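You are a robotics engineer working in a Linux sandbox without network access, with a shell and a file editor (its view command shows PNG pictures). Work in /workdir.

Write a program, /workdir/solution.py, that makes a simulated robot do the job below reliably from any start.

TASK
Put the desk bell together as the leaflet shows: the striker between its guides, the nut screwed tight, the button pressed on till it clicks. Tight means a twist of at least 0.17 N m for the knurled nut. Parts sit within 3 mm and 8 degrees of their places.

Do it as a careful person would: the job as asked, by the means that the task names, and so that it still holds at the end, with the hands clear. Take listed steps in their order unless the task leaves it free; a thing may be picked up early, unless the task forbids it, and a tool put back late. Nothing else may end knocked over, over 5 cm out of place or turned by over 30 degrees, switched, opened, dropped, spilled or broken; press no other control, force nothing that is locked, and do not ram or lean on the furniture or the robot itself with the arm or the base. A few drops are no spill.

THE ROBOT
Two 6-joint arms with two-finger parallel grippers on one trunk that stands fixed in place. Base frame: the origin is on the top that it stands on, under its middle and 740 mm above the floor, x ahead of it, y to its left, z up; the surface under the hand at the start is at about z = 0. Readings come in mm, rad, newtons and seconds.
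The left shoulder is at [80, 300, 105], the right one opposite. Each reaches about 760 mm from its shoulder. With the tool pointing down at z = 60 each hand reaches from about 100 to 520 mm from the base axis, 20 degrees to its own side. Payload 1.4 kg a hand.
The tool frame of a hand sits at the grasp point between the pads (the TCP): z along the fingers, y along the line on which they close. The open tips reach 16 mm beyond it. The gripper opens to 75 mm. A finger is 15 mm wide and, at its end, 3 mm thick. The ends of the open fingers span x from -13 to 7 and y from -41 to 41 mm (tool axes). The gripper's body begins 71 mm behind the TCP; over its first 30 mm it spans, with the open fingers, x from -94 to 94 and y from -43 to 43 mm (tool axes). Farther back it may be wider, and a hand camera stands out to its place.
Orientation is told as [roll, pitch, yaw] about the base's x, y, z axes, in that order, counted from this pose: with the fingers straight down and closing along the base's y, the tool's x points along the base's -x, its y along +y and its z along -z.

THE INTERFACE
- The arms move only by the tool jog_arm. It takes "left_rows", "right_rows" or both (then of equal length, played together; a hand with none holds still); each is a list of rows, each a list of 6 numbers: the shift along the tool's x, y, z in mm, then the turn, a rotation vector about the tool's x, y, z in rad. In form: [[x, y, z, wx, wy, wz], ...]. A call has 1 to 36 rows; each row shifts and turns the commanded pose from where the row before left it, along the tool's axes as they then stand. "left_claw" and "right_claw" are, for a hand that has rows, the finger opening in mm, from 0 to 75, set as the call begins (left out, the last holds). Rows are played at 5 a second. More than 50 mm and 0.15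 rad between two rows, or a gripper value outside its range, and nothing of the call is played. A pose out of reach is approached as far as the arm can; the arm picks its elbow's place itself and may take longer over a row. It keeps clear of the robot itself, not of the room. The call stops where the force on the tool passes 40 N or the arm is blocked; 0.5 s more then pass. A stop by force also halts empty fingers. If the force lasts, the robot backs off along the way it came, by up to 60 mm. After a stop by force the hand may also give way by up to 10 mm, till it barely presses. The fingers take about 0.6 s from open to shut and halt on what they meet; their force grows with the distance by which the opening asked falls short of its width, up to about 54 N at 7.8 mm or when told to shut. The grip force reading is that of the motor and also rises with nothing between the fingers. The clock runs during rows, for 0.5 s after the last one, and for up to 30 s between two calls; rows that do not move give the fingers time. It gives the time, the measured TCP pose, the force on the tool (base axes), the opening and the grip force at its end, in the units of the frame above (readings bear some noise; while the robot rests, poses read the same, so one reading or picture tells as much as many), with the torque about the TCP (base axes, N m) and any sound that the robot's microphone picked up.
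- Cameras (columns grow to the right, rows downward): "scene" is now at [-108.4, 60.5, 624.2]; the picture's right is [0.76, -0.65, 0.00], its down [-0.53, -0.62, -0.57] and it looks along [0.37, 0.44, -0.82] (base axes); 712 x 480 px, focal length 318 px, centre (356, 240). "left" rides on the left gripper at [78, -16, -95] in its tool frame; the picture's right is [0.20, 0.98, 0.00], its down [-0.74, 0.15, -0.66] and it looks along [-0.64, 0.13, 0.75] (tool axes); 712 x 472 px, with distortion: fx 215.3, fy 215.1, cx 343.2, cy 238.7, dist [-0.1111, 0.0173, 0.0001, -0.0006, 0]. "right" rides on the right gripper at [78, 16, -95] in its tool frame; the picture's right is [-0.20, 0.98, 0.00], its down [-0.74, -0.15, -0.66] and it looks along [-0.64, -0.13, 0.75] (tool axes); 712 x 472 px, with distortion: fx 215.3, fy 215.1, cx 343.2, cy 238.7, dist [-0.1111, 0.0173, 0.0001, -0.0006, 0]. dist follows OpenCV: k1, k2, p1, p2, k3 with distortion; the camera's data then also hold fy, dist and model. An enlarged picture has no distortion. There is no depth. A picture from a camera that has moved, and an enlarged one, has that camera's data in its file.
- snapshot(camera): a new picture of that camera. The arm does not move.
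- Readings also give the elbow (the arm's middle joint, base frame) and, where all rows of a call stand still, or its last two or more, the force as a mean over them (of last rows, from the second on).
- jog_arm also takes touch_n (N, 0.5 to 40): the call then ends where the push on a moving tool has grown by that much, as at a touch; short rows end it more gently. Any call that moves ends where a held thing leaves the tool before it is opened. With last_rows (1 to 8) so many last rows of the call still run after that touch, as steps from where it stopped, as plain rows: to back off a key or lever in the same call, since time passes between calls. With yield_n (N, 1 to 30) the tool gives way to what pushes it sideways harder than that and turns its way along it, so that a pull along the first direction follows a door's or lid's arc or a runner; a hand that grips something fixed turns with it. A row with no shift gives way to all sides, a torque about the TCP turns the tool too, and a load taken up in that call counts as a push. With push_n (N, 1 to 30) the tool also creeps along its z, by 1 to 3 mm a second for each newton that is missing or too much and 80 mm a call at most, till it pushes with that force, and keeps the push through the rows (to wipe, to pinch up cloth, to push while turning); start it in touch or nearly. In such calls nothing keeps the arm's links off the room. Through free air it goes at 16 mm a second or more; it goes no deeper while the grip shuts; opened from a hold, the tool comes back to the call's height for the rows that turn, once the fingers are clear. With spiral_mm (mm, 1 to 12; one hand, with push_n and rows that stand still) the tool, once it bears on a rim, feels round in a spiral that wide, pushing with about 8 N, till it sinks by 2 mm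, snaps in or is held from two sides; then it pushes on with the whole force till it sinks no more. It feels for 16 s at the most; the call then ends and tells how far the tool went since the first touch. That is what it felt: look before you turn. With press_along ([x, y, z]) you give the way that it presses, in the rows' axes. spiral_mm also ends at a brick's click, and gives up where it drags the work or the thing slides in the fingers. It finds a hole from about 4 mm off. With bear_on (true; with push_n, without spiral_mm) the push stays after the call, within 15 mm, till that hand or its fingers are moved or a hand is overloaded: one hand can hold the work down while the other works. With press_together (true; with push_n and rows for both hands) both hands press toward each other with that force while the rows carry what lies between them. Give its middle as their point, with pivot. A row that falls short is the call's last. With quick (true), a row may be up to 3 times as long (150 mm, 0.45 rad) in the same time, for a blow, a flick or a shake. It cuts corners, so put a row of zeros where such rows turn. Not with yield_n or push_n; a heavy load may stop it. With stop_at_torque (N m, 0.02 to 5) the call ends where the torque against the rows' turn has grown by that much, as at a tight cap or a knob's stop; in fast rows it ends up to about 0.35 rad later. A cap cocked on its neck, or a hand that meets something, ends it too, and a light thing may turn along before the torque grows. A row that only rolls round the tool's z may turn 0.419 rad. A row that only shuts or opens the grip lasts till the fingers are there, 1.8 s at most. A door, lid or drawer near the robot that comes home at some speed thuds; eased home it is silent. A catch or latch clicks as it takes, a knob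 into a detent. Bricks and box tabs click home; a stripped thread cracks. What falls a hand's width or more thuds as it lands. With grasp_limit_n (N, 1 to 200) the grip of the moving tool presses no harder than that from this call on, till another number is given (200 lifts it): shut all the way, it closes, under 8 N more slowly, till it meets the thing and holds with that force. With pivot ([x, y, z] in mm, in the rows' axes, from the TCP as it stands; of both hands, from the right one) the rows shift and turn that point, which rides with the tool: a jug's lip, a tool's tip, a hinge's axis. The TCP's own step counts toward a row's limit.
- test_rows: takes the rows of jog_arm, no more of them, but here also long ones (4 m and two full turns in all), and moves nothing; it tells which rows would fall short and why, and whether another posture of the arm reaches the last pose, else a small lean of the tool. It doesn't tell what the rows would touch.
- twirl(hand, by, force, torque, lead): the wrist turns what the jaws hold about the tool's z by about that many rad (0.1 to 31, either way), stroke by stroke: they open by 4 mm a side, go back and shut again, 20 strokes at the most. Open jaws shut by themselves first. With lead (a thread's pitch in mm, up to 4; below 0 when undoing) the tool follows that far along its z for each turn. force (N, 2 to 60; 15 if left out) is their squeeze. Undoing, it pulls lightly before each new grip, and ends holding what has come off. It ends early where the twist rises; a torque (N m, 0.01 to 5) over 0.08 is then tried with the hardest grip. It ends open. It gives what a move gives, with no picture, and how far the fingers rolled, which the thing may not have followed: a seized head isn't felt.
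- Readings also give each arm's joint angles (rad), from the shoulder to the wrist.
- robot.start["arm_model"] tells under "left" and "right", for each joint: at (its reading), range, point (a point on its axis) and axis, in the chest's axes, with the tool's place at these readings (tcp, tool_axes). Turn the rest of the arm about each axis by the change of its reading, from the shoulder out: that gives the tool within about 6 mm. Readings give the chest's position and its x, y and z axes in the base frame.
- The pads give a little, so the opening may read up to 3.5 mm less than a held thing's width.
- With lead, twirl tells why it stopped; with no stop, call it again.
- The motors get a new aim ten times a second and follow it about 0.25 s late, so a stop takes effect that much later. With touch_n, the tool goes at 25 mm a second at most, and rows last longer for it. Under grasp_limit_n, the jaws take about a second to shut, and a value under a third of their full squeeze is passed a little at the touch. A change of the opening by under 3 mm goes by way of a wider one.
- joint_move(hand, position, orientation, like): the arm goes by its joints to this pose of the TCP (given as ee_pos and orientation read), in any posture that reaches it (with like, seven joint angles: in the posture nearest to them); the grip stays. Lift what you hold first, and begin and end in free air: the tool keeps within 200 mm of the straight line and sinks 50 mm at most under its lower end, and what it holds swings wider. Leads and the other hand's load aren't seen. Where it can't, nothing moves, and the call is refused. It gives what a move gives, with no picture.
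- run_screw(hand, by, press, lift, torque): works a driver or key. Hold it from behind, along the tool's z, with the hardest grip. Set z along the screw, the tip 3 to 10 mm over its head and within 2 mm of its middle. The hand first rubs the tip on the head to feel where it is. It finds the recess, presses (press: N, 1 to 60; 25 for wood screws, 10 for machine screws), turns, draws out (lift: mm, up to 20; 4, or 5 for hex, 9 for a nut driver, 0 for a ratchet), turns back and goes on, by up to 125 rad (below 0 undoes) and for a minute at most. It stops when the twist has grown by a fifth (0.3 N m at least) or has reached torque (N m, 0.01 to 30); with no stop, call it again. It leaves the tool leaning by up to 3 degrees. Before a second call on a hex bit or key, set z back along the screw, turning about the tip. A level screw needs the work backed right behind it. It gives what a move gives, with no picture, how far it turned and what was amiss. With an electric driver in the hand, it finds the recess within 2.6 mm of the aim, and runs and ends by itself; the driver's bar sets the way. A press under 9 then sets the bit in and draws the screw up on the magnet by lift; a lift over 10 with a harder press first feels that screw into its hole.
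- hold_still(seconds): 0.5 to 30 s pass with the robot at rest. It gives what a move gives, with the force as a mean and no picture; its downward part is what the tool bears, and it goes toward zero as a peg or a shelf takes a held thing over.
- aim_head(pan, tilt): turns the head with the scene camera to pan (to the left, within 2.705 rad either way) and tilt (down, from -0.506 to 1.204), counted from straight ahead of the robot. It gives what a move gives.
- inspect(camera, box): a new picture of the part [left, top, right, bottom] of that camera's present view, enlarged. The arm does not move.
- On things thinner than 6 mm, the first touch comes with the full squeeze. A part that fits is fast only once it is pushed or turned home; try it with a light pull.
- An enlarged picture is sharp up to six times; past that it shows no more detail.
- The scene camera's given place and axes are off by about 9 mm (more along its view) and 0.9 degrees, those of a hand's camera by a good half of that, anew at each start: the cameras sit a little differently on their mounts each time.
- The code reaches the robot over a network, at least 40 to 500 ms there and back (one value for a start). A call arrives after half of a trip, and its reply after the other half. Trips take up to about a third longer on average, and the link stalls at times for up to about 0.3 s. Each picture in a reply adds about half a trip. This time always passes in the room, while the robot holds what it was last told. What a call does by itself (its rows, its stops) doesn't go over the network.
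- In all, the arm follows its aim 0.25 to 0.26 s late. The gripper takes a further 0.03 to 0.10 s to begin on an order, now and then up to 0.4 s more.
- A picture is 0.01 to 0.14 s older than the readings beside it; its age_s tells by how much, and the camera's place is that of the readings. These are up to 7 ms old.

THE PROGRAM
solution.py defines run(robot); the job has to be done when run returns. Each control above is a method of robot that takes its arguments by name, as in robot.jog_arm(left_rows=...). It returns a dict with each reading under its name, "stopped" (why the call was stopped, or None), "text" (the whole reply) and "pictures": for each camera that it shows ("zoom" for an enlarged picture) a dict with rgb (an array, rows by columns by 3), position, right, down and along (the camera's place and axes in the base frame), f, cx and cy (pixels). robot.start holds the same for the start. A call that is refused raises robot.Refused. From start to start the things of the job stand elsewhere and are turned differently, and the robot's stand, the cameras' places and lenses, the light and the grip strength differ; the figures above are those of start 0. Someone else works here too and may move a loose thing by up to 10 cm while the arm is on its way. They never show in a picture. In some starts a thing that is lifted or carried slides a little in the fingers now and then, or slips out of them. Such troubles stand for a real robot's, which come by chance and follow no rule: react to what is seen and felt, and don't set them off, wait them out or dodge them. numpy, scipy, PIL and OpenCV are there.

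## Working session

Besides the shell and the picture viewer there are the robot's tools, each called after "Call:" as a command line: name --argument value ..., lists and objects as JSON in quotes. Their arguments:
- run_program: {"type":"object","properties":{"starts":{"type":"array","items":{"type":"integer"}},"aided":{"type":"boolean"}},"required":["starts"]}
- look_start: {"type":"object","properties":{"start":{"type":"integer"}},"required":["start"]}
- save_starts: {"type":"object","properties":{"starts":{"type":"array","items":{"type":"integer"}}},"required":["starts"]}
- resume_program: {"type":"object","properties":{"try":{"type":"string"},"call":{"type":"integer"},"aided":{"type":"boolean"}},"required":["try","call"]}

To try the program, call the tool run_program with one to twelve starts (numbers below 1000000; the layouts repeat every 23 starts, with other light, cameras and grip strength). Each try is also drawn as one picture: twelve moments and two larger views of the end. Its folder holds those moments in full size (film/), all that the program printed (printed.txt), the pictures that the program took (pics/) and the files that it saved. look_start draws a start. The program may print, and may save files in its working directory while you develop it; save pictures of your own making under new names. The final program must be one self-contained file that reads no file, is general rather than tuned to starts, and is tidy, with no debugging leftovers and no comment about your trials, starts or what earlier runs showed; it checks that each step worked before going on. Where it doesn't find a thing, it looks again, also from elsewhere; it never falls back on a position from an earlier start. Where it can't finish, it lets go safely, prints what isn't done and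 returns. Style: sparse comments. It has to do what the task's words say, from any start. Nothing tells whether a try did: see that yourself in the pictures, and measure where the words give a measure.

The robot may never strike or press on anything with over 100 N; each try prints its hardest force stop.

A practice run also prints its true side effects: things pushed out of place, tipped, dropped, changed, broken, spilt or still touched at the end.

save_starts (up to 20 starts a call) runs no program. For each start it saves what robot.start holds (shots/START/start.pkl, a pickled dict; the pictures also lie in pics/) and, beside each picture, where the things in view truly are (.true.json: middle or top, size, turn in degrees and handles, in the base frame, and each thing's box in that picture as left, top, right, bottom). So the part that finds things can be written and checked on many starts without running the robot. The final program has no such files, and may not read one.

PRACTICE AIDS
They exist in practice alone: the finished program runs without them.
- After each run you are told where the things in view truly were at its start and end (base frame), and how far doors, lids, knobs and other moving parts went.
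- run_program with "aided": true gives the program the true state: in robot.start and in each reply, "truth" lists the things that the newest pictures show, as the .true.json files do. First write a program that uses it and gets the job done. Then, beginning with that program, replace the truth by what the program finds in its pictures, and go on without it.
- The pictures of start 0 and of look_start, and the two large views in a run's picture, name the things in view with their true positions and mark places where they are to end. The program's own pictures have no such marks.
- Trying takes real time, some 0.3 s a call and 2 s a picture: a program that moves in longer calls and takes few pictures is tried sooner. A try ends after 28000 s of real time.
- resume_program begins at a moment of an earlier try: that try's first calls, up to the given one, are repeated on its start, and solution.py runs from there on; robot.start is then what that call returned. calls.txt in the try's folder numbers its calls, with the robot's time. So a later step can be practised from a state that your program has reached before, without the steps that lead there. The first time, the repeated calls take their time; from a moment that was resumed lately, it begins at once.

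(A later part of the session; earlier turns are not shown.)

```bash
cd /workdir && cat src/a_kin.py src/b_vis.py
```

```text
import copy
import itertools
import re

import cv2
import numpy as np
from scipy.spatial.transform import Rotation as Rot

PI = np.pi
UP = np.array([0.0, 0.0, 1.0])
DOWN = np.diag([-1.0, 1.0, -1.0])


class Failed(Exception):
    """The job can't be finished."""


    """A step has to be begun anew."""


def rot(v):
    return cv2.Rodrigues(np.asarray(v, float).reshape(3, 1))[0]


def rotvec(R):
    return Rot.from_matrix(R).as_rotvec()


def pose(R, p):
    T = np.eye(4)
    T[:3, :3], T[:3, 3] = R, p
    return T


def inv(T):
    return pose(T[:3, :3].T, -T[:3, :3].T @ T[:3, 3])


def apply(T, P):
    return np.asarray(P, float) @ T[:3, :3].T + T[:3, 3]


def unit(v):
    return np.asarray(v, float) / np.linalg.norm(v)


def shifted(T, d):
    return pose(T[:3, :3], T[:3, 3] + d)


def upright(p=(0, 0, 0), yaw=0.0):
    return pose(rot(UP * yaw), p)


def turned(T, turn, point):
    """The pose turned about a point; both are given in the frame that it stands in."""
    R = rot(turn)
    return pose(R, point - R @ point) @ T


def yaw_of(T):
    return np.arctan2(T[1, 0], T[0, 0])


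def lean_of(T):
    return np.arccos(np.clip(T[2, 2], -1, 1))


def wrap(a):
    return (a + PI) % (2 * PI) - PI


def read_pose(r):
    return pose(Rot.from_euler('xyz', r['left_orientation']).as_matrix() @ DOWN, r['left_ee_pos'])


def camera_pose(pic):
    return pose(Rot.from_matrix(np.c_[pic['right'], pic['down'], pic['along']]).as_matrix(), pic['position'])


class Chain:
    """The left arm's six joints, from the model that the robot gives."""

    def __init__(self, start):
        m, live = start['arm_model']['left'], [0, 1, 3, 4, 5, 6]
        C, c = np.array(start['chest axes'], float).T, np.array(start['chest position'], float)
        self.q0 = np.array(m['at'])[live]
        self.lo, self.hi = np.array(m['range'])[live].T
        self.axes = np.array([unit(C @ m['axis'][j]) for j in live])
        self.points = np.array([C @ m['point'][j] + c for j in live])
        self.T0 = pose(Rot.from_matrix(C @ np.array(m['tool_axes']).T).as_matrix(), C @ m['tcp'] + c)
        T, _, p = self.frames(np.array([0, 0, 1, 1, 1, 0]) * PI / 2)
        wrist = np.array([p[5, 0], p[5, 1], p[4, 2]])
        self.base, self.level, self.wrist = p[0, :2], T[:3, :3], apply(inv(T), wrist)
        flat = [x[0] - p[0, 0] + 1j * x[2] for x in (p[1], p[2], p[3], wrist)]
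        self.shoulder, (self.upper, self.fore, self.neck) = flat[0], np.diff(flat)

    def frames(self, q):
        R, p = np.eye(3), np.zeros(3)
        axes, points = [], []
        for a, o, d in zip(self.axes, self.points, q - self.q0):
            axes.append(R @ a)
            points.append(R @ o + p)
            S = rot(a * d)
            R, p = R @ S, p + R @ (o - S @ o)
        return pose(R, p) @ self.T0, np.array(axes), np.array(points)

    def fk(self, q):
        return self.frames(q)[0]

    def jacobian(self, q, X):
        _, axes, points = self.frames(q)
        return np.vstack([np.cross(axes, X - points).T, axes.T])

    def weight(self, q):
        """Rough torque of gravity on each joint, N m."""
        T, axes, p = self.frames(q)
        centres = np.array([(p[1] + p[2]) / 2, (p[2] + p[3]) / 2, p[4], p[5], apply(T, [-35, 0, -110])])
        mass = np.array([1.4, 1.0, 0.45, 0.4, 0.8]) * (np.arange(1, 6) >= np.arange(6)[:, None])
        moment = mass @ centres - mass.sum(1)[:, None] * p
        return 0.00981 * (moment[:, 0] * axes[:, 1] - moment[:, 1] * axes[:, 0])

    def rough(self, T):
        """Joint angles for a tool pose, elbow up; None where the arm is too short."""
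        w = apply(T, self.wrist)
        d = w[:2] - self.base
        az = np.arctan2(d[1], d[0])
        E = rot(-az * UP) @ T[:3, :3] @ self.level.T
        pitch, roll = np.arctan2(E[0, 2], E[2, 2]), np.arcsin(np.clip(-E[1, 2], -1, 1))
        v = np.hypot(*d) + 1j * w[2] - self.neck * np.exp(-1j * pitch) - self.shoulder
        a, b = abs(self.upper), abs(self.fore)
        c = (a * a + abs(v) ** 2 - b * b) / (2 * a * abs(v))
        if abs(c) >= 0.995:
            return None
        upper = a * np.exp(1j * (np.angle(v) + np.arccos(c)))
        q2, q23 = np.angle(self.upper / upper), np.angle(self.fore / (v - upper))
        return np.array([-az, q2, q23 - q2 + PI / 2, pitch - q23 + PI / 2, roll + PI / 2, np.arctan2(E[1, 0], E[1, 1])])

    def solve(self, T, q=None):
        q = self.rough(T) if q is None else q
        if q is None:
            raise Again('a pose is out of reach')
        for _ in range(3):
            A = self.fk(q)
            gap = np.r_[T[:3, 3] - A[:3, 3], rotvec(T[:3, :3] @ A[:3, :3].T)]
            q = q + np.linalg.lstsq(self.jacobian(q, A[:3, 3]), gap, rcond=1e-5)[0]
        return q

    def polar(self, p):
        d = p[:2] - self.base
        return np.hypot(*d), np.arctan2(d[1], d[0])

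    def outward(self, p):
        return unit(np.r_[p[:2] - self.base, 0])


class Lathe:
    """A solid of revolution: (radius, height, sharp) corners, running out, up and in."""

    def __init__(self, corners, at=(0, 0, 0), step=0.5):
        p = np.array(corners, float)
        self.r, self.z, self.sharp = p.T
        self.at = np.array(at, float)
        d = np.roll(p[:, :2], -1, 0) - p[:, :2]
        self.length = np.maximum(np.hypot(*d.T), 1e-6)
        self.d = d / self.length[:, None]
        self.n = np.c_[self.d[:, 1], -self.d[:, 0]]
        count = (2 * PI * self.r / step).astype(int)
        self.ring = np.repeat(np.arange(len(p)), count)
        self.angle = np.concatenate([(np.arange(k) + 0.37 * i % 1) * 2 * PI / max(k, 1) for i, k in enumerate(count)])
        count = np.round(self.length / step).astype(int) * (self.r + np.roll(self.r, -1) > 0) * (abs(self.n[:, 0]) > 0.05)
        self.wall = np.repeat(np.arange(len(p)), count)
        self.share = np.concatenate([(np.arange(k) + 0.5) / max(k, 1) for k in count])
        self.z0 = self.z.min() - 0.3
        grid = np.zeros((int((self.z.max() - self.z0) * 10) + 5, int(self.r.max() * 10) + 5), np.uint8)
        cv2.fillPoly(grid, [np.int32(np.c_[self.r, self.z - self.z0] * 160)], 1, shift=4)
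        self.grid = cv2.erode(grid, np.ones((3, 3), np.uint8)).astype(bool)

    def edges(self, eye):
        eye = eye - self.at
        rho, phi, h = np.hypot(eye[0], eye[1]) + 1e-6, np.arctan2(eye[1], eye[0]), eye[2]
        i, t = self.ring, self.angle
        a, b = (n[:, 0] * (rho * np.cos(t) - self.r[i]) + n[:, 1] * (h - self.z[i]) > 0 for n in (self.n[i - 1], self.n[i]))
        keep = (a != b) | (a & (self.sharp[i] > 0))
        i, t, j = i[keep], t[keep] + phi, self.wall
        c = (self.n[j, 0] * self.r[j] - self.n[j, 1] * (h - self.z[j])) / (self.n[j, 0] * rho)
        keep = abs(c) < 1
        j, s, u = np.tile(j[keep], 2), np.tile(self.share[keep], 2), phi + np.r_[np.arccos(c[keep]), -np.arccos(c[keep])]
        k, s, w = np.r_[i, j], np.r_[np.zeros(len(i)), s * self.length[j]], np.r_[t, u]
        r, z = self.r[k] + s * self.d[k, 0], self.z[k] + s * self.d[k, 1]
        along = np.r_[np.c_[-np.sin(t), np.cos(t), 0 * t], np.c_[self.d[j, 0] * np.cos(u), self.d[j, 0] * np.sin(u), self.d[j, 1]]]
        return np.c_[r * np.cos(w), r * np.sin(w), z] + self.at, along

    def holds(self, X):
        X = X - self.at.astype(np.float32)
        i = np.clip((X[..., 2] - self.z0) * 10 + 0.5, 0, self.grid.shape[0] - 1).astype(np.int32)
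        j = np.minimum(np.hypot(X[..., 0], X[..., 1]) * 10 + 0.5, self.grid.shape[1] - 1).astype(np.int32)
        return self.grid[i, j]


class Wire:
    """Straight edges along the given runs of corners, and a test for what lies inside their solid."""

    def __init__(self, runs, holds=lambda X: np.zeros(X.shape[:-1], bool), step=0.5):
        P, D = [], []
        for run in runs:
            for a, b in zip(run, run[1:]):
                k = max(1, int(np.linalg.norm(np.subtract(b, a)) / step))
                P.append(a + np.outer((np.arange(k) + 0.5) / k, np.subtract(b, a)))
                D.append(np.tile(unit(np.subtract(b, a)), (k, 1)))
        self.P, self.D, self.holds = np.concatenate(P), np.concatenate(D), holds

    def edges(self, eye):
        return self.P, self.D


class Screen:
    """A lifted solid that only hides what lies behind it."""

    def __init__(self, solid, lift):
        self.holds = lambda X: solid.holds(X - np.float32(UP * lift))

    def edges(self, eye):
        return np.zeros((2, 0, 3))


class Posed:
    """A solid at another pose."""

    def __init__(self, solid, T):
        self.solid, self.T, self.back = solid, T, np.float32(inv(T))

    def edges(self, eye):
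        P, D = self.solid.edges(apply(self.back, eye))
        return apply(self.T, P), D @ self.T[:3, :3].T

    def holds(self, X):
        return self.solid.holds(X @ self.back[:3, :3].T + self.back[:3, 3])


def rectangle(x0, x1, y0, y1, z):
    return [(x0, y0, z), (x1, y0, z), (x1, y1, z), (x0, y1, z), (x0, y0, z)]


MARCH = np.r_[np.arange(0.4, 8, 0.6), np.arange(8, 60, 1.5), np.arange(60, 135, 3)].astype(np.float32)


def outline(solids, eye, hiding=()):
    """Edge points and their directions as seen from eye; hiding lists (solids, pose in this frame) in the way."""
    P, D = (np.concatenate(x) for x in zip(*(s.edges(eye) for s in solids)))
    ray = eye - P
    ray /= np.linalg.norm(ray, axis=1, keepdims=True)
    X = (P[:, None] + ray[:, None] * MARCH[:, None]).astype(np.float32)
    hidden = np.zeros(len(P), bool)
    for group, T in [(solids, np.eye(4))] + list(hiding):
        Y = (X - T[:3, 3].astype(np.float32)) @ T[:3, :3].astype(np.float32)
        for s in group:
            hidden |= s.holds(Y).any(1)
    return P[~hidden], D[~hidden]


class View:
    """A picture without distortion; poses given to its methods are in its camera's frame."""

    def __init__(self, pic):
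        self.rgb, self.f, self.c = pic['rgb'], pic['f'], np.array([pic['cx'], pic['cy']]) - 0.5
        self.size = np.array(self.rgb.shape[1::-1])
        x = np.sqrt(self.rgb.astype(np.float32) + 6)
        x *= 10 / np.percentile(x[::8, ::8], 75)
        self.img = cv2.GaussianBlur(x @ np.float32([[.3, 1.1, .5], [.5, -1.1, .5], [.2, 0, -1]]), (0, 0), 0.8)
        self.evidence = {}

    def pixel(self, X):
        return self.c + self.f * X[..., :2] / np.maximum(X[..., 2:], 1.0)

    def draw(self, solids, T, hiding=(), margin=2):
        back = inv(T)
        P, D = outline(solids, back[:3, 3], [(s, back @ H) for s, H in hiding])
        u = self.pixel(apply(T, P))
        d = self.pixel(apply(T, P + 0.1 * D)) - u
        n = np.c_[d[:, 1], -d[:, 0]] / (np.linalg.norm(d, axis=1, keepdims=True) + 1e-9)
        ok = ((u > margin) & (u < self.size - 1 - margin)).all(1)
        return P[ok], u[ok], n[ok]

    def probe(self, u, n, reach):
        """Offset along n and strength of the likeliest edge within reach pixels."""
        s = np.arange(-reach - 2, reach + 3, dtype=np.float32)
        line = 0
        for side in (-2, -1, 0, 1, 2):
            g = np.float32((u + side * np.c_[-n[:, 1], n[:, 0]])[:, None] + n[:, None] * s[:, None])
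            line = line + cv2.remap(self.img, g[..., 0], g[..., 1], cv2.INTER_LINEAR, borderMode=cv2.BORDER_REPLICATE) / 5
        g = np.linalg.norm(line[:, 2:] - line[:, :-2], axis=2) / 2
        mid = g[:, 1:-1]
        peak = (mid >= g[:, :-2]) & (mid > g[:, 2:])
        k = np.argmax(peak * mid / (mid + 0.15) * np.exp(-0.5 * (s[2:-2] / (0.8 * reach)) ** 2), 1)
        i = np.arange(len(u))
        a, b, c = g[i, k], g[i, k + 1], g[i, k + 2]
        return s[2:-2][k] + np.clip(0.5 * (a - c) / np.minimum(a - 2 * b + c, -1e-6), -0.5, 0.5), b * peak[i, k]

    def refine(self, solids, T, lean=0.01, spin=1e-3, hiding=(), reaches=(6, 4, 3, 2, 2)):
        """The pose that lays the outline on the picture's edges, and the share of the outline that meets one."""
        first, W = T, 1 / np.r_[30, 30, 30, lean, lean, spin] ** 2
        for reach in reaches:
            P, u, n = self.draw(solids, T, hiding)
            if len(P) < 15:
                return T, 0.0
            off, g = self.probe(u, n, reach)
            goal, strong = (u * n).sum(1) + off, g ** 2 / (g ** 2 + 0.07 ** 2)
            for _ in range(4):
                X = apply(T, P)
                e = goal - (self.pixel(X) * n).sum(1)
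                a = np.c_[n, -(n * X[:, :2]).sum(1) / X[:, 2]] * (self.f / X[:, 2:]) @ T[:3, :3]
                J = np.c_[a, np.cross(P, a)]
                w = 0.3 * strong / (1 + (e / (0.3 * reach)) ** 2) ** 2
                D = inv(T) @ first
                d = np.linalg.solve(J.T @ (J * w[:, None]) + np.diag(W), J.T @ (w * e) + W * np.r_[D[:3, 3], rotvec(D[:3, :3])])
                T = T @ pose(rot(d[3:]), d[:3])
        return T, float(np.sum(strong * np.exp(-0.5 * (e / 0.8) ** 2)) / max(len(P), 100))

    def maps(self, k):
        """Edge evidence in twelve directions at 1/k size."""
        if k not in self.evidence:
            img = cv2.resize(self.img, None, fx=1 / k, fy=1 / k, interpolation=cv2.INTER_AREA)
            img = cv2.GaussianBlur(img, (0, 0), 0.5)
            gx, gy = cv2.Sobel(img, -1, 1, 0, scale=1 / 8), cv2.Sobel(img, -1, 0, 1, scale=1 / 8)
            xx, xy, yy = (gx * gx).sum(2), (gx * gy).sum(2), (gy * gy).sum(2)
            self.evidence[k] = []
            for a in np.arange(12) * PI / 12:
                c, s = np.float32(np.cos(a)), np.float32(np.sin(a))
                g = np.sqrt(np.maximum(c * c * xx + 2 * c * s * xy + s * s * yy, 0))
                g = np.maximum(g - 1.5 * np.sqrt(np.maximum(xx + yy - g * g, 0)), 0)
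                g = g / (g + 0.12)
                self.evidence[k].append(cv2.GaussianBlur(g, (0, 0), 0.7) - 0.7 * cv2.GaussianBlur(g, (0, 0), 4))
        return self.evidence[k]

    def score(self, P, D, poses, k):
        """Mean edge evidence at points P with directions D, for each of many poses."""
        maps, R = np.array(self.maps(k)), poses[:, :3, :3].transpose(0, 2, 1)
        X = P @ R + poses[:, None, :3, 3]
        u = self.pixel(X)
        d = self.pixel(X + 0.1 * D @ R) - u
        way = np.round(np.arctan2(-d[..., 0], d[..., 1]) * 12 / PI).astype(int) % 12
        u = np.round((u + 0.5) / k - 0.5).astype(int)
        v = np.clip(u, 0, np.array(maps.shape[:0:-1]) - 1)
        return (maps[way, v[..., 1], v[..., 0]] * (u == v).all(-1)).mean(1)

    def swivel(self, solids, T, point):
        """The pose turned about its upright through a point until it best meets the picture's edges."""
        turns = np.array([T @ turned(np.eye(4), a * UP, point) for a in np.arange(-20, 21) * 0.015])
        return turns[self.score(*outline(solids, inv(T)[:3, 3]), turns, 3).argmax()]

    def colours(self, u):
        """How much lighter, warmer and redder an outline is within than round it, and how warm it is round it."""
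        masks = [np.zeros(self.rgb.shape[:2], np.uint8) for _ in range(3)]
        for mask, scale in zip(masks, (0.9, 1.3, 1.9)):
            cv2.fillConvexPoly(mask, cv2.convexHull(np.int32(u.mean(0) + (u - u.mean(0)) * scale)), 1)
        inner, outer = (np.log(np.median(np.r_[self.rgb[m], [[99, 99, 99]]], 0) + 8) for m in (masks[0] > 0, masks[2] > masks[1]))
        d = inner - outer
        return d.mean(), d[0] - d[2], d[0] - d[1], outer[0] - outer[2]

    def seek(self, solids, guesses, span, hiding=(), best=3, k=3, least=-1.0, bare=()):
        """Slides each guessed pose up to span mm across the picture; gives the best few poses. Edges along bare count against one."""
        def slide(u, n):
            pick = np.linspace(0, len(u) - 1, min(len(u), 220)).astype(int)
            way = np.round(np.arctan2(n[pick, 1], n[pick, 0]) * 12 / PI).astype(int) % 12
            cells = np.round((u[pick] + 0.5) / k - 0.5).astype(int) + pad
            return sum(maps[m][y - R:y + R + 1, x - R:x + R + 1] for (x, y), m in zip(cells, way)) / max(len(pick), 1)

        R = int(np.clip(span * self.f / guesses[0][2, 3] / k, 2, 120))
        pad = 2 * R + 2
        maps = [cv2.copyMakeBorder(m, pad, pad, pad, pad, cv2.BORDER_CONSTANT, value=0.02) for m in self.maps(k)]
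        found = []
        for T in guesses:
            P, u, n = self.draw(solids, T, hiding, margin=-R * k)
            if len(P) < 15:
                continue
            S = slide(u, n) - sum(np.maximum(slide(*self.draw([line], T, margin=-R * k)[1:]), 0) for line in bare)
            depth = apply(T, P.mean(0))[2]
            for _ in range(2):
                y, x = np.unravel_index(S.argmax(), S.shape)
                found.append((S[y, x], shifted(T, np.array([x - R, y - R, 0]) * k * depth / self.f)))
                cv2.circle(S, (int(x), int(y)), 4, -1e3, -1)
        self.last = sorted(found, key=lambda c: -c[0])[:best]
        return [T for score, T in sorted(found, key=lambda c: -c[0])[:best] if score > least]

    def find(self, solids, guesses, span, hiding=(), best=3, k=3, **freedom):
        tries = self.seek(solids, guesses, span, hiding, best, k) if span else guesses
        fits = [self.refine(solids, T, hiding=hiding, **freedom) for T in tries]
        return max(fits, key=lambda c: c[1], default=(guesses[0], 0.0))


def at_depths(T, point, scales):
    """The pose moved along the line of sight to one of its points."""
    return [shifted(T, apply(T, point) * (s - 1)) for s in scales]
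```

```bash
cd /workdir && cat src/c_parts.py src/d_body.py
```

```text
# Shapes in mm, each standing on z = 0 with its axis along z.

def tube(radius, height, bore, lift=0.0):
    return Lathe([(bore + 0.85, 0, 0), (radius, 0, 0), (radius, height, 1), (bore + 0.85, height, 1),
                  (bore, height - 0.85, 1), (bore, 0.85, 0)], UP * lift)


def fingers(width, margin=0.4):
    def holds(X):
        x, y, up = X[..., 0], abs(X[..., 1]) - width / 2, 15.7 - X[..., 2]
        return np.min([up, y - 0.1, np.maximum(2.7 + 0.178 * up, 0.415 * up - 3.8) - y, 6.7 - x, 0.8 * x + 4.4 + 0.62 * up], 0) > -margin

    corners = [(-29.4, 0.1, -15), (-5.5, 0.1, 15.6), (6.1, 0.1, 15.74), (6.7, 2.76, 15.8), (6.7, 7.72, -12), (6.7, 18.53, -38)]
    return [Wire([[(x, s * (width / 2 + y), z) for x, y, z in corners] for s in (-1, 1)], holds, step=0.7)]


class Part:
    """tips: height of the fingertips when it is gripped; entry: height of the place that first meets the bell;
    seat: its height on the bell; rest: its height where it waits; reach: its extent, where it isn't round."""

    def __init__(self, name, solids, radius, height, tips=0.0, squeeze=20, entry=0.0, seat=0.0, rest=0.0, reach=None):
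        self.name, self.solids, self.radius, self.height = name, solids, radius, height
        self.tips, self.squeeze, self.entry, self.seat, self.rest = tips, squeeze, entry, seat, rest
        self.round, self.reach = reach is None, reach or radius
        self.middle, self.showing = UP * height * 0.7, solids
        self.whole, self.pose, self.handles = self, np.eye(4), ()

    @property
    def toppled(self):
        """Whether it has to be stood up on the table first; the plunger can't stand there."""
        return self.pose[2, 2] < 0.5 and self.whole is not PLUNGER


class Fallen(Part):
    """A part as it may lie after a fall: turned about y, z and y (degrees), with the place to grip it along y at that level.
    handles: places to grip it along x instead, as (x, y, width, tips)."""

    def __init__(self, part, turn, grasp, level, radius, height, tips, reach=None, handles=()):
        R = Rot.from_euler('yzy', turn, degrees=True).as_matrix()
        T = pose(R, UP * level - R @ grasp)
        super().__init__(part.name, [Posed(s, T) for s in part.solids], radius, height, tips, part.squeeze, reach=reach)
        self.whole, self.pose, self.middle, self.handles = part, T, UP * level, handles


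POST_TOP = 55.0
HAMMER = np.array([17.75, 0, 0])
TIP = np.array([0, 0, 15.8])

GUIDES = Wire([rectangle(12.9, 23.1, s * 6.36, s * 8.93, 18.2) for s in (-1, 1)])
FOOT = Part('foot', [Lathe([(0, 0, 0), (42, 0, 0), (42, 6.2, 1), (36, 11.2, 0), (26, 12.5, 0), (0, 12.5, 0)], step=1.2),
                     Lathe([(0, 12.5, 0), (4.9, 12.5, 0), (4.9, 42.4, 1), (4.9, 53.6, 0), (3.9, 55, 1), (3.35, 55, 1),
                            (2.44, 53.8, 1), (2.44, 20, 0), (0, 20, 0)])], 42, POST_TOP)
STRIKER = Part('striker', [tube(8.95, 4, 5.3), Lathe([(0, 0, 0), (5.5, 0, 0), (5.5, 13.2, 0), (4, 15.1, 1), (0, 15.1, 0)], HAMMER)],
               8.95, 15, tips=0.0, seat=13, reach=24)
SPACER = Part('spacer', [tube(8.44, 22, 5.32)], 8.44, 22, tips=13.5, seat=17)
WASHER = Part('washer', [Lathe([(5.37, 0, 0), (10.96, 0, 0), (10.96, 4.05, 1), (5.37, 4.05, 1)])], 11, 4, tips=-2.0, squeeze=12, seat=39, rest=14)
GONG = Part('gong', [Lathe([(27.5, 0, 0), (29, 0, 0), (29, 7, 0), (28.9, 9, 0), (28.6, 11, 0), (28, 13, 0), (27.2, 15, 0), (26.1, 17, 0),
                           (24.7, 19, 0), (23.45, 20.5, 0), (22, 22, 0), (20.3, 23.35, 0), (18.3, 24.6, 0), (15.5, 25.9, 0),
                           (12.5, 26.8, 0), (9, 27.45, 0), (5.35, 27.8, 1), (5.35, 26.5, 0)], step=0.9)],
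            29, 28, tips=0.1, entry=26.3, seat=17)
NUT = Part('nut', [tube(12.43, 9.6, 5.13)], 12.5, 10, tips=1.5, seat=45)
STEM = [(1.95, 40, 0), (4.5, 40, 0), (4.5, 49.1, 1), (2, 49.1, 0), (2, 54.2, 0), (1.15, 55, 1), (0, 55, 0)]
PLUNGER = Part('plunger', [Lathe([(0, 0, 0), (1.1, 0, 0), (1.95, 1, 0)] + STEM, step=0.4)], 4.5, 55, tips=42, seat=20, rest=8)
BUTTON = Part('button', [Lathe([(0, 0, 0), (8, 0, 0), (8, 9.9, 1), (5, 12, 0), (0, 12, 0)])], 8, 12, tips=2.0, squeeze=40, seat=69)
ORDER = [STRIKER, SPACER, WASHER, GONG, NUT, PLUNGER, BUTTON]
STRIKER.middle = np.array([6.0, 0, 4])
PLUNGER.showing = [Lathe([(0, 19, 0), (1.95, 19, 0)] + STEM, step=0.4)]
SOCKET = Lathe([(0, 0, 0), (6.5, 0, 0), (6.5, 18, 1), (3.2, 18, 1), (3.2, 10, 0), (0, 10, 0)])
PEGS = {WASHER: Part('peg', [], 7, 26), PLUNGER: Part('socket', [], 7, 26)}
FALLS = {STRIKER: [*(Fallen(STRIKER, (0, s * 78.8, 90), (7.15, 0, 3), 7.55, 16, 18, 1.5, 20, [(4.5, s * 10.4, 15.1, 2), (-1, -s * 7, 4, 6)])
                     for s in (-1, 1)),
                   Fallen(STRIKER, (26, 90, 180), (7.15, 0, 6.6), 4.7, 17.3, 18, 0, 20, [(0, -8, 17.9, 1), (0, 9.5, 11, 4)])],
         SPACER: [Fallen(SPACER, (0, 0, 90), 11 * UP, 8.44, 8.44, 17, 3, 14, [(0, 0, 22, 3)])],
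         WASHER: [Fallen(WASHER, (0, 0, 0), 2 * UP, 2, 11, 4, 0), Fallen(WASHER, (0, 0, 90), 2 * UP, 11, 11, 22, 7, 12, [(0, 0, 4, 10)])],
         NUT: [Fallen(NUT, (0, 0, 90), 4.8 * UP, 12.43, 12.5, 25, 8, 14, [(0, 0, 9.6, 10)])],
         PLUNGER: [Fallen(PLUNGER, (0, 0, 86.3), 44.5 * UP, 4.8, 4.5, 9, 0, 45)],
         BUTTON: [Fallen(BUTTON, (0, 0, 90), 5 * UP, 8, 8, 16, 3.5, 11, [(1, 0, 12, 4)]), Fallen(BUTTON, (0, 0, 180), 5 * UP, 7, 8, 12, 3)]}
UPTURNED_NUT = Fallen(NUT, (0, 0, 180), 4.8 * UP, 4.8, 12.5, 10, 1.5)


def has_colour(part, light, warm, red, ground):
    if part.whole is PLUNGER and part is not PLUNGER:
        return True
    part = part.whole
    if part in (WASHER, PLUNGER):
        return red > 0.4 if part is WASHER else ground > 0.4 and red < 0.3
    if part in (STRIKER, NUT):
        return warm > 0.4 and red < 0.4 and ground < 0.45
    low, high = {FOOT: (-3, -0.4), BUTTON: (-3, -0.85), GONG: (-0.75, 0.3), SPACER: (-0.7, 0.3)}[part]
    return low < light < high and abs(warm) < 0.2 and ground < 0.45


def leaflet():
    turn = np.arange(13) * PI / 6
    runs = [rectangle(-210, 210, 0, 306, 0)] + [[(-201, s, 0), (201, s, 0)] for s in (96.5, 185.5, 273.5)]
    runs += [[(x, s, 0), (x, 273.5, 0)] for x, s in ((-100.5, 96.5), (0, 8.5), (100.5, 96.5))]
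    runs += [np.c_[100 + 35 * np.cos(turn), 46.5 + 35 * np.sin(turn), 0 * turn]]
    runs = [apply(pose(rot([PI / 3, 0, 0]), LEAFLET_EDGE), run) for run in runs]
    return Wire([runs[0], runs[-1]], step=16), Wire(runs[1:-1], step=8)


LEAFLET_EDGE = np.array([0, -96.5, 0])
LEAFLET = leaflet()


class Body:
    """Where the hand and its camera truly are: a Kalman filter, fed with sightings of the thing at hand.

    State: each joint's offset, sag under weight, play and passing error; the camera's turn about the fingertips;
    the place of the thing."""

    SLOP = np.array([1.0, 1.2, 1.2, 2.0, 2.0, 2.0]) / 1000

    def __init__(self, chain, mount):
        self.chain, self.seat, self.thing, self.last, self.sightings = chain, mount, None, chain.q0, 0
        self.x = np.r_[np.zeros(6), np.array([0, 0.7, 2, 7, 8, 0]) / 1000, 0.42, 0.03, 0.1, 0.08, 0.08, 0.03, np.zeros(12)]
        self.P = np.diag(np.r_[np.array([10, 20, 25, 35, 35, 35, 0, 1, 1, 3, 3, 0]) / 1000, 0.12, np.full(5, 0.05),
                               self.SLOP, np.full(3, 0.005), np.ones(3)] ** 2)
        self.prior = self.P.copy()

    @property
    def play(self):
        return self.x[12:18]

    @property
    def mount(self):
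        R = rot(self.x[24:27])
        return pose(R, TIP - R @ TIP) @ self.seat

    def offset(self, q):
        return self.x[:6] + self.x[6:12] * self.chain.weight(q) + self.x[18:24]

    def links(self, q, aim):
        return q + self.offset(q) - self.play * np.clip(aim - q, -0.05, 0.05)

    def moved(self, q):
        keep = np.ones(30)
        keep[18:24] = np.exp(-abs(q - self.last) / 0.15 - abs(q - self.last).max() / 0.4)
        self.x, self.P, self.last = self.x * keep, self.P * np.outer(keep, keep), q
        self.P[18:24, 18:24] += np.diag((1 - keep[18:24] ** 2) * self.SLOP ** 2)

    def expect(self, thing, p, across, height):
        self.thing, self.x[27:] = thing, p
        self.P[27:], self.P[:, 27:] = 0, 0
        self.P[27:, 27:] = np.diag([across, across, height]) ** 2

    def unsettle(self):
        self.P = self.P + 0.2 * self.prior

    def touched(self, by):
        self.P[27:29, 27:29] += np.eye(2) * by ** 2

    def learn(self, q, aim, point, lift, depth, axis=None):
        """Takes in a point (camera frame) seen lift mm above the thing's foot, and perhaps the upright's direction.
        Returns False, and changes nothing, where that is too unlike what is known."""
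        x0, loads = self.x.copy(), np.r_[np.ones(6), self.chain.weight(q), -np.clip(aim - q, -0.05, 0.05), np.ones(6)]
        n = 3 if axis is None else 5
        for _ in range(3):
            T, axes, points = self.chain.frames(self.links(q, aim))
            C = T @ self.mount
            W, a = apply(C, point), C[:3, :3] @ (UP if axis is None else axis)
            axes = np.r_[axes, T[:3, :3].T]
            J = np.r_[np.cross(axes, W - np.r_[points, [apply(T, TIP)] * 3]).T, np.cross(axes, a).T[:2]]
            H = np.c_[np.tile(J[:, :6], 4) * loads, J[:, 6:], -np.eye(5, 3)][:n]
            sight = np.r_[W - C[:3, 3], 0, 0] * depth
            R = (np.diag([0.12, 0.12, 0.12, 0.005, 0.005]) ** 2 + np.outer(sight, sight))[:n, :n]
            r = np.r_[self.x[27:] + UP * lift - W, -a[:2]][:n] + H @ (self.x - x0)
            S = np.linalg.inv(H @ self.P @ H.T + R)
            K = self.P @ H.T @ S
            self.x = x0 + K @ r
        self.surprise = r @ S @ r
        if self.surprise > 30:
            self.x = x0
            return False
        self.P = self.P - K @ H @ self.P
        self.P, self.sightings = (self.P + self.P.T) / 2, self.sightings + 1
        return True


class Arm:
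    """Moves the left arm by true joint angles, leading each joint by its friction."""

    STIFF = np.array([65, 65, 70, 10, 10, 10]) * 1000

    def __init__(self, robot):
        self.robot, self.chain = robot, Chain(robot.start)
        self.lens = robot.start['pictures']['left']
        self.body = Body(self.chain, inv(read_pose(robot.start)) @ camera_pose(self.lens))
        self.q, self.clicked = self.chain.q0, False
        self.take(robot.start)
        self.aim, self.adrift = self.q.copy(), False
        self.extra, self.stick = np.zeros((2, 3, 6))

    def take(self, reply):
        self.reply, self.width = reply, reply['left_grip_width']
        self.q = np.array(reply['left_joint angles'])[[0, 1, 3, 4, 5, 6]]
        self.body.moved(self.q)
        return self.listen(reply)

    def listen(self, reply):
        self.clicked |= bool(re.search('snap|click', reply.get('heard') or ''))
        return reply

    @property
    def links(self):
        return self.body.links(self.q, self.aim)

    @property
    def tool(self):
        return self.chain.fk(self.links)

    @property
    def camera(self):
        return self.tool @ self.body.mount

    def slack(self, links):
        if links is None:
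            return -1.0
        q = links - self.body.x[:6]
        return min((q - self.chain.lo).min(), (self.chain.hi - q).min()) - 0.045

    def friction(self, q, way):
        load = abs(self.chain.weight(q))
        band = (np.array([9, 10, 8, 18.5, 19, 16]) + np.array([0, 2, 2, 9, 7, 0]) * load) / 1000
        return np.array([2, -3, -3, 0, 1, 1]) / 1000 + way * band + self.extra[way.astype(int), range(6)]

    def aims(self, path):
        """The motors' aims for a path of true angles; a joint that has nowhere to go is left slack."""
        held, way, out = self.links, np.zeros(6), []
        for links in path:
            d = links - held
            go = (abs(d) > 0.002) | (d * way > 0)
            way, held = np.sign(d) * go, np.where(go, links, held)
            out.append(held - self.body.offset(held) + (1 + self.body.play) * self.friction(held, way))
        return out, way

    def rows(self, aims):
        rows, last, T = [], self.aim, self.chain.fk(self.aim)
        for aim in aims:
            D = inv(T) @ self.chain.fk(aim)
            n = int(max(np.linalg.norm(D[:3, 3]) / 46, np.linalg.norm(rotvec(D[:3, :3])) / 0.14)) + 1
            for q in np.linspace(last, aim, n + 1)[1:]:
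                D, T = inv(T), self.chain.fk(q)
                D = D @ T
                rows.append((q, np.r_[D[:3, 3], rotvec(D[:3, :3])].tolist()))
            last = aim
        return rows

    def play(self, aims, retreat=False, **options):
        rows = self.rows(aims)
        for i in range(0, len(rows), 36):
            start = self.aim
            reply = self.take(self.robot.jog_arm(left_rows=[row for _, row in rows[i:i + 36]], **options))
            self.aim = rows[i:i + 36][-1][0]
            if reply['stopped'] or 'out of reach' in reply['text']:
                self.aim = self.q
                self.rest()
                return False
            if 'leant on' in reply['text'] and not retreat:
                self.play([q for q, _ in rows[i:i + 36][::-1]] + [start], True)
                self.rest()
                raise Again('the arm touched something')
        return True

    def rest(self):
        """Commands the pose that the arm has. Rows are relative, and the robot shifts the command where they fall short."""
        q, T = self.q, self.chain.fk(self.q)
        try:
            self.take(self.robot.joint_move(hand='left', position=T[:3, 3].tolist(), like=np.insert(q, 2, 0).tolist(),
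                                            orientation=Rot.from_matrix(T[:3, :3] @ DOWN).as_euler('xyz').tolist()))
            self.aim, self.adrift = q, False
        except self.robot.Refused:
            self.adrift = True

    def allows(self, path):
        """Whether the robot would take the hand along a path near its own body."""
        lead_in = [drawn_in(q) for q in np.linspace(self.links, path[0], 5)]
        poses = [self.chain.fk(q) for q in [self.aim, *lead_in, *self.aims(path)[0]]]
        rows = [np.r_[D[:3, 3], rotvec(D[:3, :3])].tolist() for D in (inv(A) @ B for A, B in zip(poses, poses[1:]))]
        try:
            short = self.listen(self.robot.test_rows(left_rows=rows)).get('left hand would fall short', '')
        except self.robot.Refused:
            return False
        return all(int(row) <= len(lead_in) for row in re.findall(r'\d+', short.split('(')[0]))

    def follow(self, path, free=True, **options):
        aims, way = self.aims(path)
        before = self.q
        done = self.play(aims, **options)
        if done and free:
            miss = self.aim - self.q - self.friction(self.q, way)
            told = ((self.q - before) * way > 0.012) & (abs(miss) < 0.015)
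            self.extra[way.astype(int), range(6)] += 0.25 * miss * told
            self.rest()
        return done

    def bearing(self, path, point, forces):
        """The aims for a path, from its first pose on, along which the tool presses down at a point."""
        aims = []
        for a, b, force in zip(path, path[1:], np.broadcast_to(forces, len(path) - 1)):
            lead = self.friction(b, np.sign(b - a) * (abs(b - a) > 0.0007))
            aims.append(b - self.body.offset(b) + lead - force * self.chain.jacobian(b, point)[2] / self.STIFF)
        return aims

    def relax(self):
        if self.play([self.aim + (self.q - self.aim) * s for s in (0.4, 0.8, 1)]):
            self.rest()

    def steps(self, A, B, speed):
        far = max(np.linalg.norm(B[:3, 3] - A[:3, 3]), 330 * np.linalg.norm(rotvec(A[:3, :3].T @ B[:3, :3])))
        n = max(3, int(np.ceil(5 * far / speed)))
        return 0.5 - 0.5 * np.cos(PI * np.arange(1, n + 1) / n)

    def straight(self, T, speed=50, start=None):
        A = self.tool if start is None else start
        turn = rotvec(A[:3, :3].T @ T[:3, :3])
        return [self.chain.solve(pose(A[:3, :3] @ rot(turn * s), A[:3, 3] + (T[:3, 3] - A[:3, 3]) * s))
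                for s in self.steps(A, T, speed)]

    def swing(self, a, b, speed=150):
        return [a + (b - a) * s for s in self.steps(self.chain.fk(a), self.chain.fk(b), speed)]

    def line(self, T, speed=50, **options):
        return self.follow(self.straight(T, speed), **options)

    def grip(self, opening, rows=3, **options):
        self.play([self.aim] * rows, left_claw=float(np.clip(opening, 0, 75)), **options)
        return self.width

    def sink(self, point, depth):
        """Lowers a point of the tool by the shoulder alone, which keeps the other joints from jerking."""
        links = self.links
        turn = -depth / self.chain.jacobian(links, apply(self.tool, point))[2, 1]
        return self.follow([links + np.eye(6)[1] * turn * s for s in (0.3, 0.7, 1)], free=False)

    def aside(self, point, target):
        """How far a point of the tool would pass from the target if it sank to it."""
        X = apply(self.tool, point)
        way = self.chain.jacobian(self.links, (X + target) / 2)[:3, 1]
        return (target - X - way * (target - X)[2] / way[2])[:2]

    def nudge(self, step):
        """Tugs joints a little way against their friction, then leaves all of them slack."""
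        before, way = self.q, np.sign(step).astype(int)
        tug = before + step + self.friction(before, way) + self.stick[way, range(6)]
        self.play([tug] * 3 + [before + step + self.friction(before, 0 * way)])
        short = np.clip(before + step - self.q, -0.005, 0.005)
        self.stick[way, range(6)] = np.clip(self.stick[way, range(6)] + 0.5 * short * abs(way), -0.015, 0.015)

    def centre(self, point, target, within, R=None):
        """Brings a point of the tool over the target with the wrist; given R, it turns the tool to that heading too."""
        start = self.q
        for _ in range(10):
            miss = np.r_[self.aside(point, target), 0 if R is None else rotvec(R @ self.tool[:3, :3].T)[2]]
            if np.linalg.norm(miss[:2]) < within and abs(miss[2]) < 0.02:
                return True
            J = self.chain.jacobian(self.links, apply(self.tool, point))
            J[:2] -= np.outer(J[:2, 1] / J[2, 1], J[2])
            step, n = np.zeros(6), 2 + (abs(miss[2]) >= 0.02)
            step[3:3 + n] = np.clip(np.linalg.lstsq(J[[0, 1, 5][:n], 3:3 + n], miss[:n], rcond=None)[0], -0.06, 0.06)
            if self.slack(self.links + step) < -0.03 or (abs(self.q - start)[:5] > [0.03, 0.03, 0.03, 0.07, 0.07]).any():
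                break
            self.nudge(step * (abs(step) > within / 400))
        self.rest()
        return False

    def picture(self, points, camera='left', lens=None):
        """An enlarged picture that holds these points (camera frame)."""
        lens = lens or self.lens
        size, pixels = np.array(lens['rgb'].shape[1::-1]), through(lens, points)
        lo, hi = np.clip(pixels.min(0), 0, size), np.clip(pixels.max(0), 0, size)
        half = size / 2 * np.clip(((hi - lo) / size).max(), 1 / 6, 1)
        mid = np.clip((lo + hi) / 2, half, size - half)
        box = [int(round(x)) for x in np.r_[mid - half, mid + half]]
        return View(self.listen(self.robot.inspect(camera=camera, box=box))['pictures']['zoom'])


def drawn_in(links):
    return np.r_[links[0], -0.3, 1.75, 1.4, PI / 2, links[5]]


def through(lens, points):
    """Pixels of points (camera frame) in a camera's whole picture."""
    x = points[:, :2] / np.maximum(points[:, 2:], 0.3 * np.linalg.norm(points, axis=1, keepdims=True))
    rr, (k1, k2) = np.minimum((x * x).sum(1, keepdims=True), 3), lens.get('dist', (0, 0))[:2]
    return [lens['cx'], lens['cy']] + lens['f'] * x * (1 + k1 * rr + k2 * rr * rr)
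```

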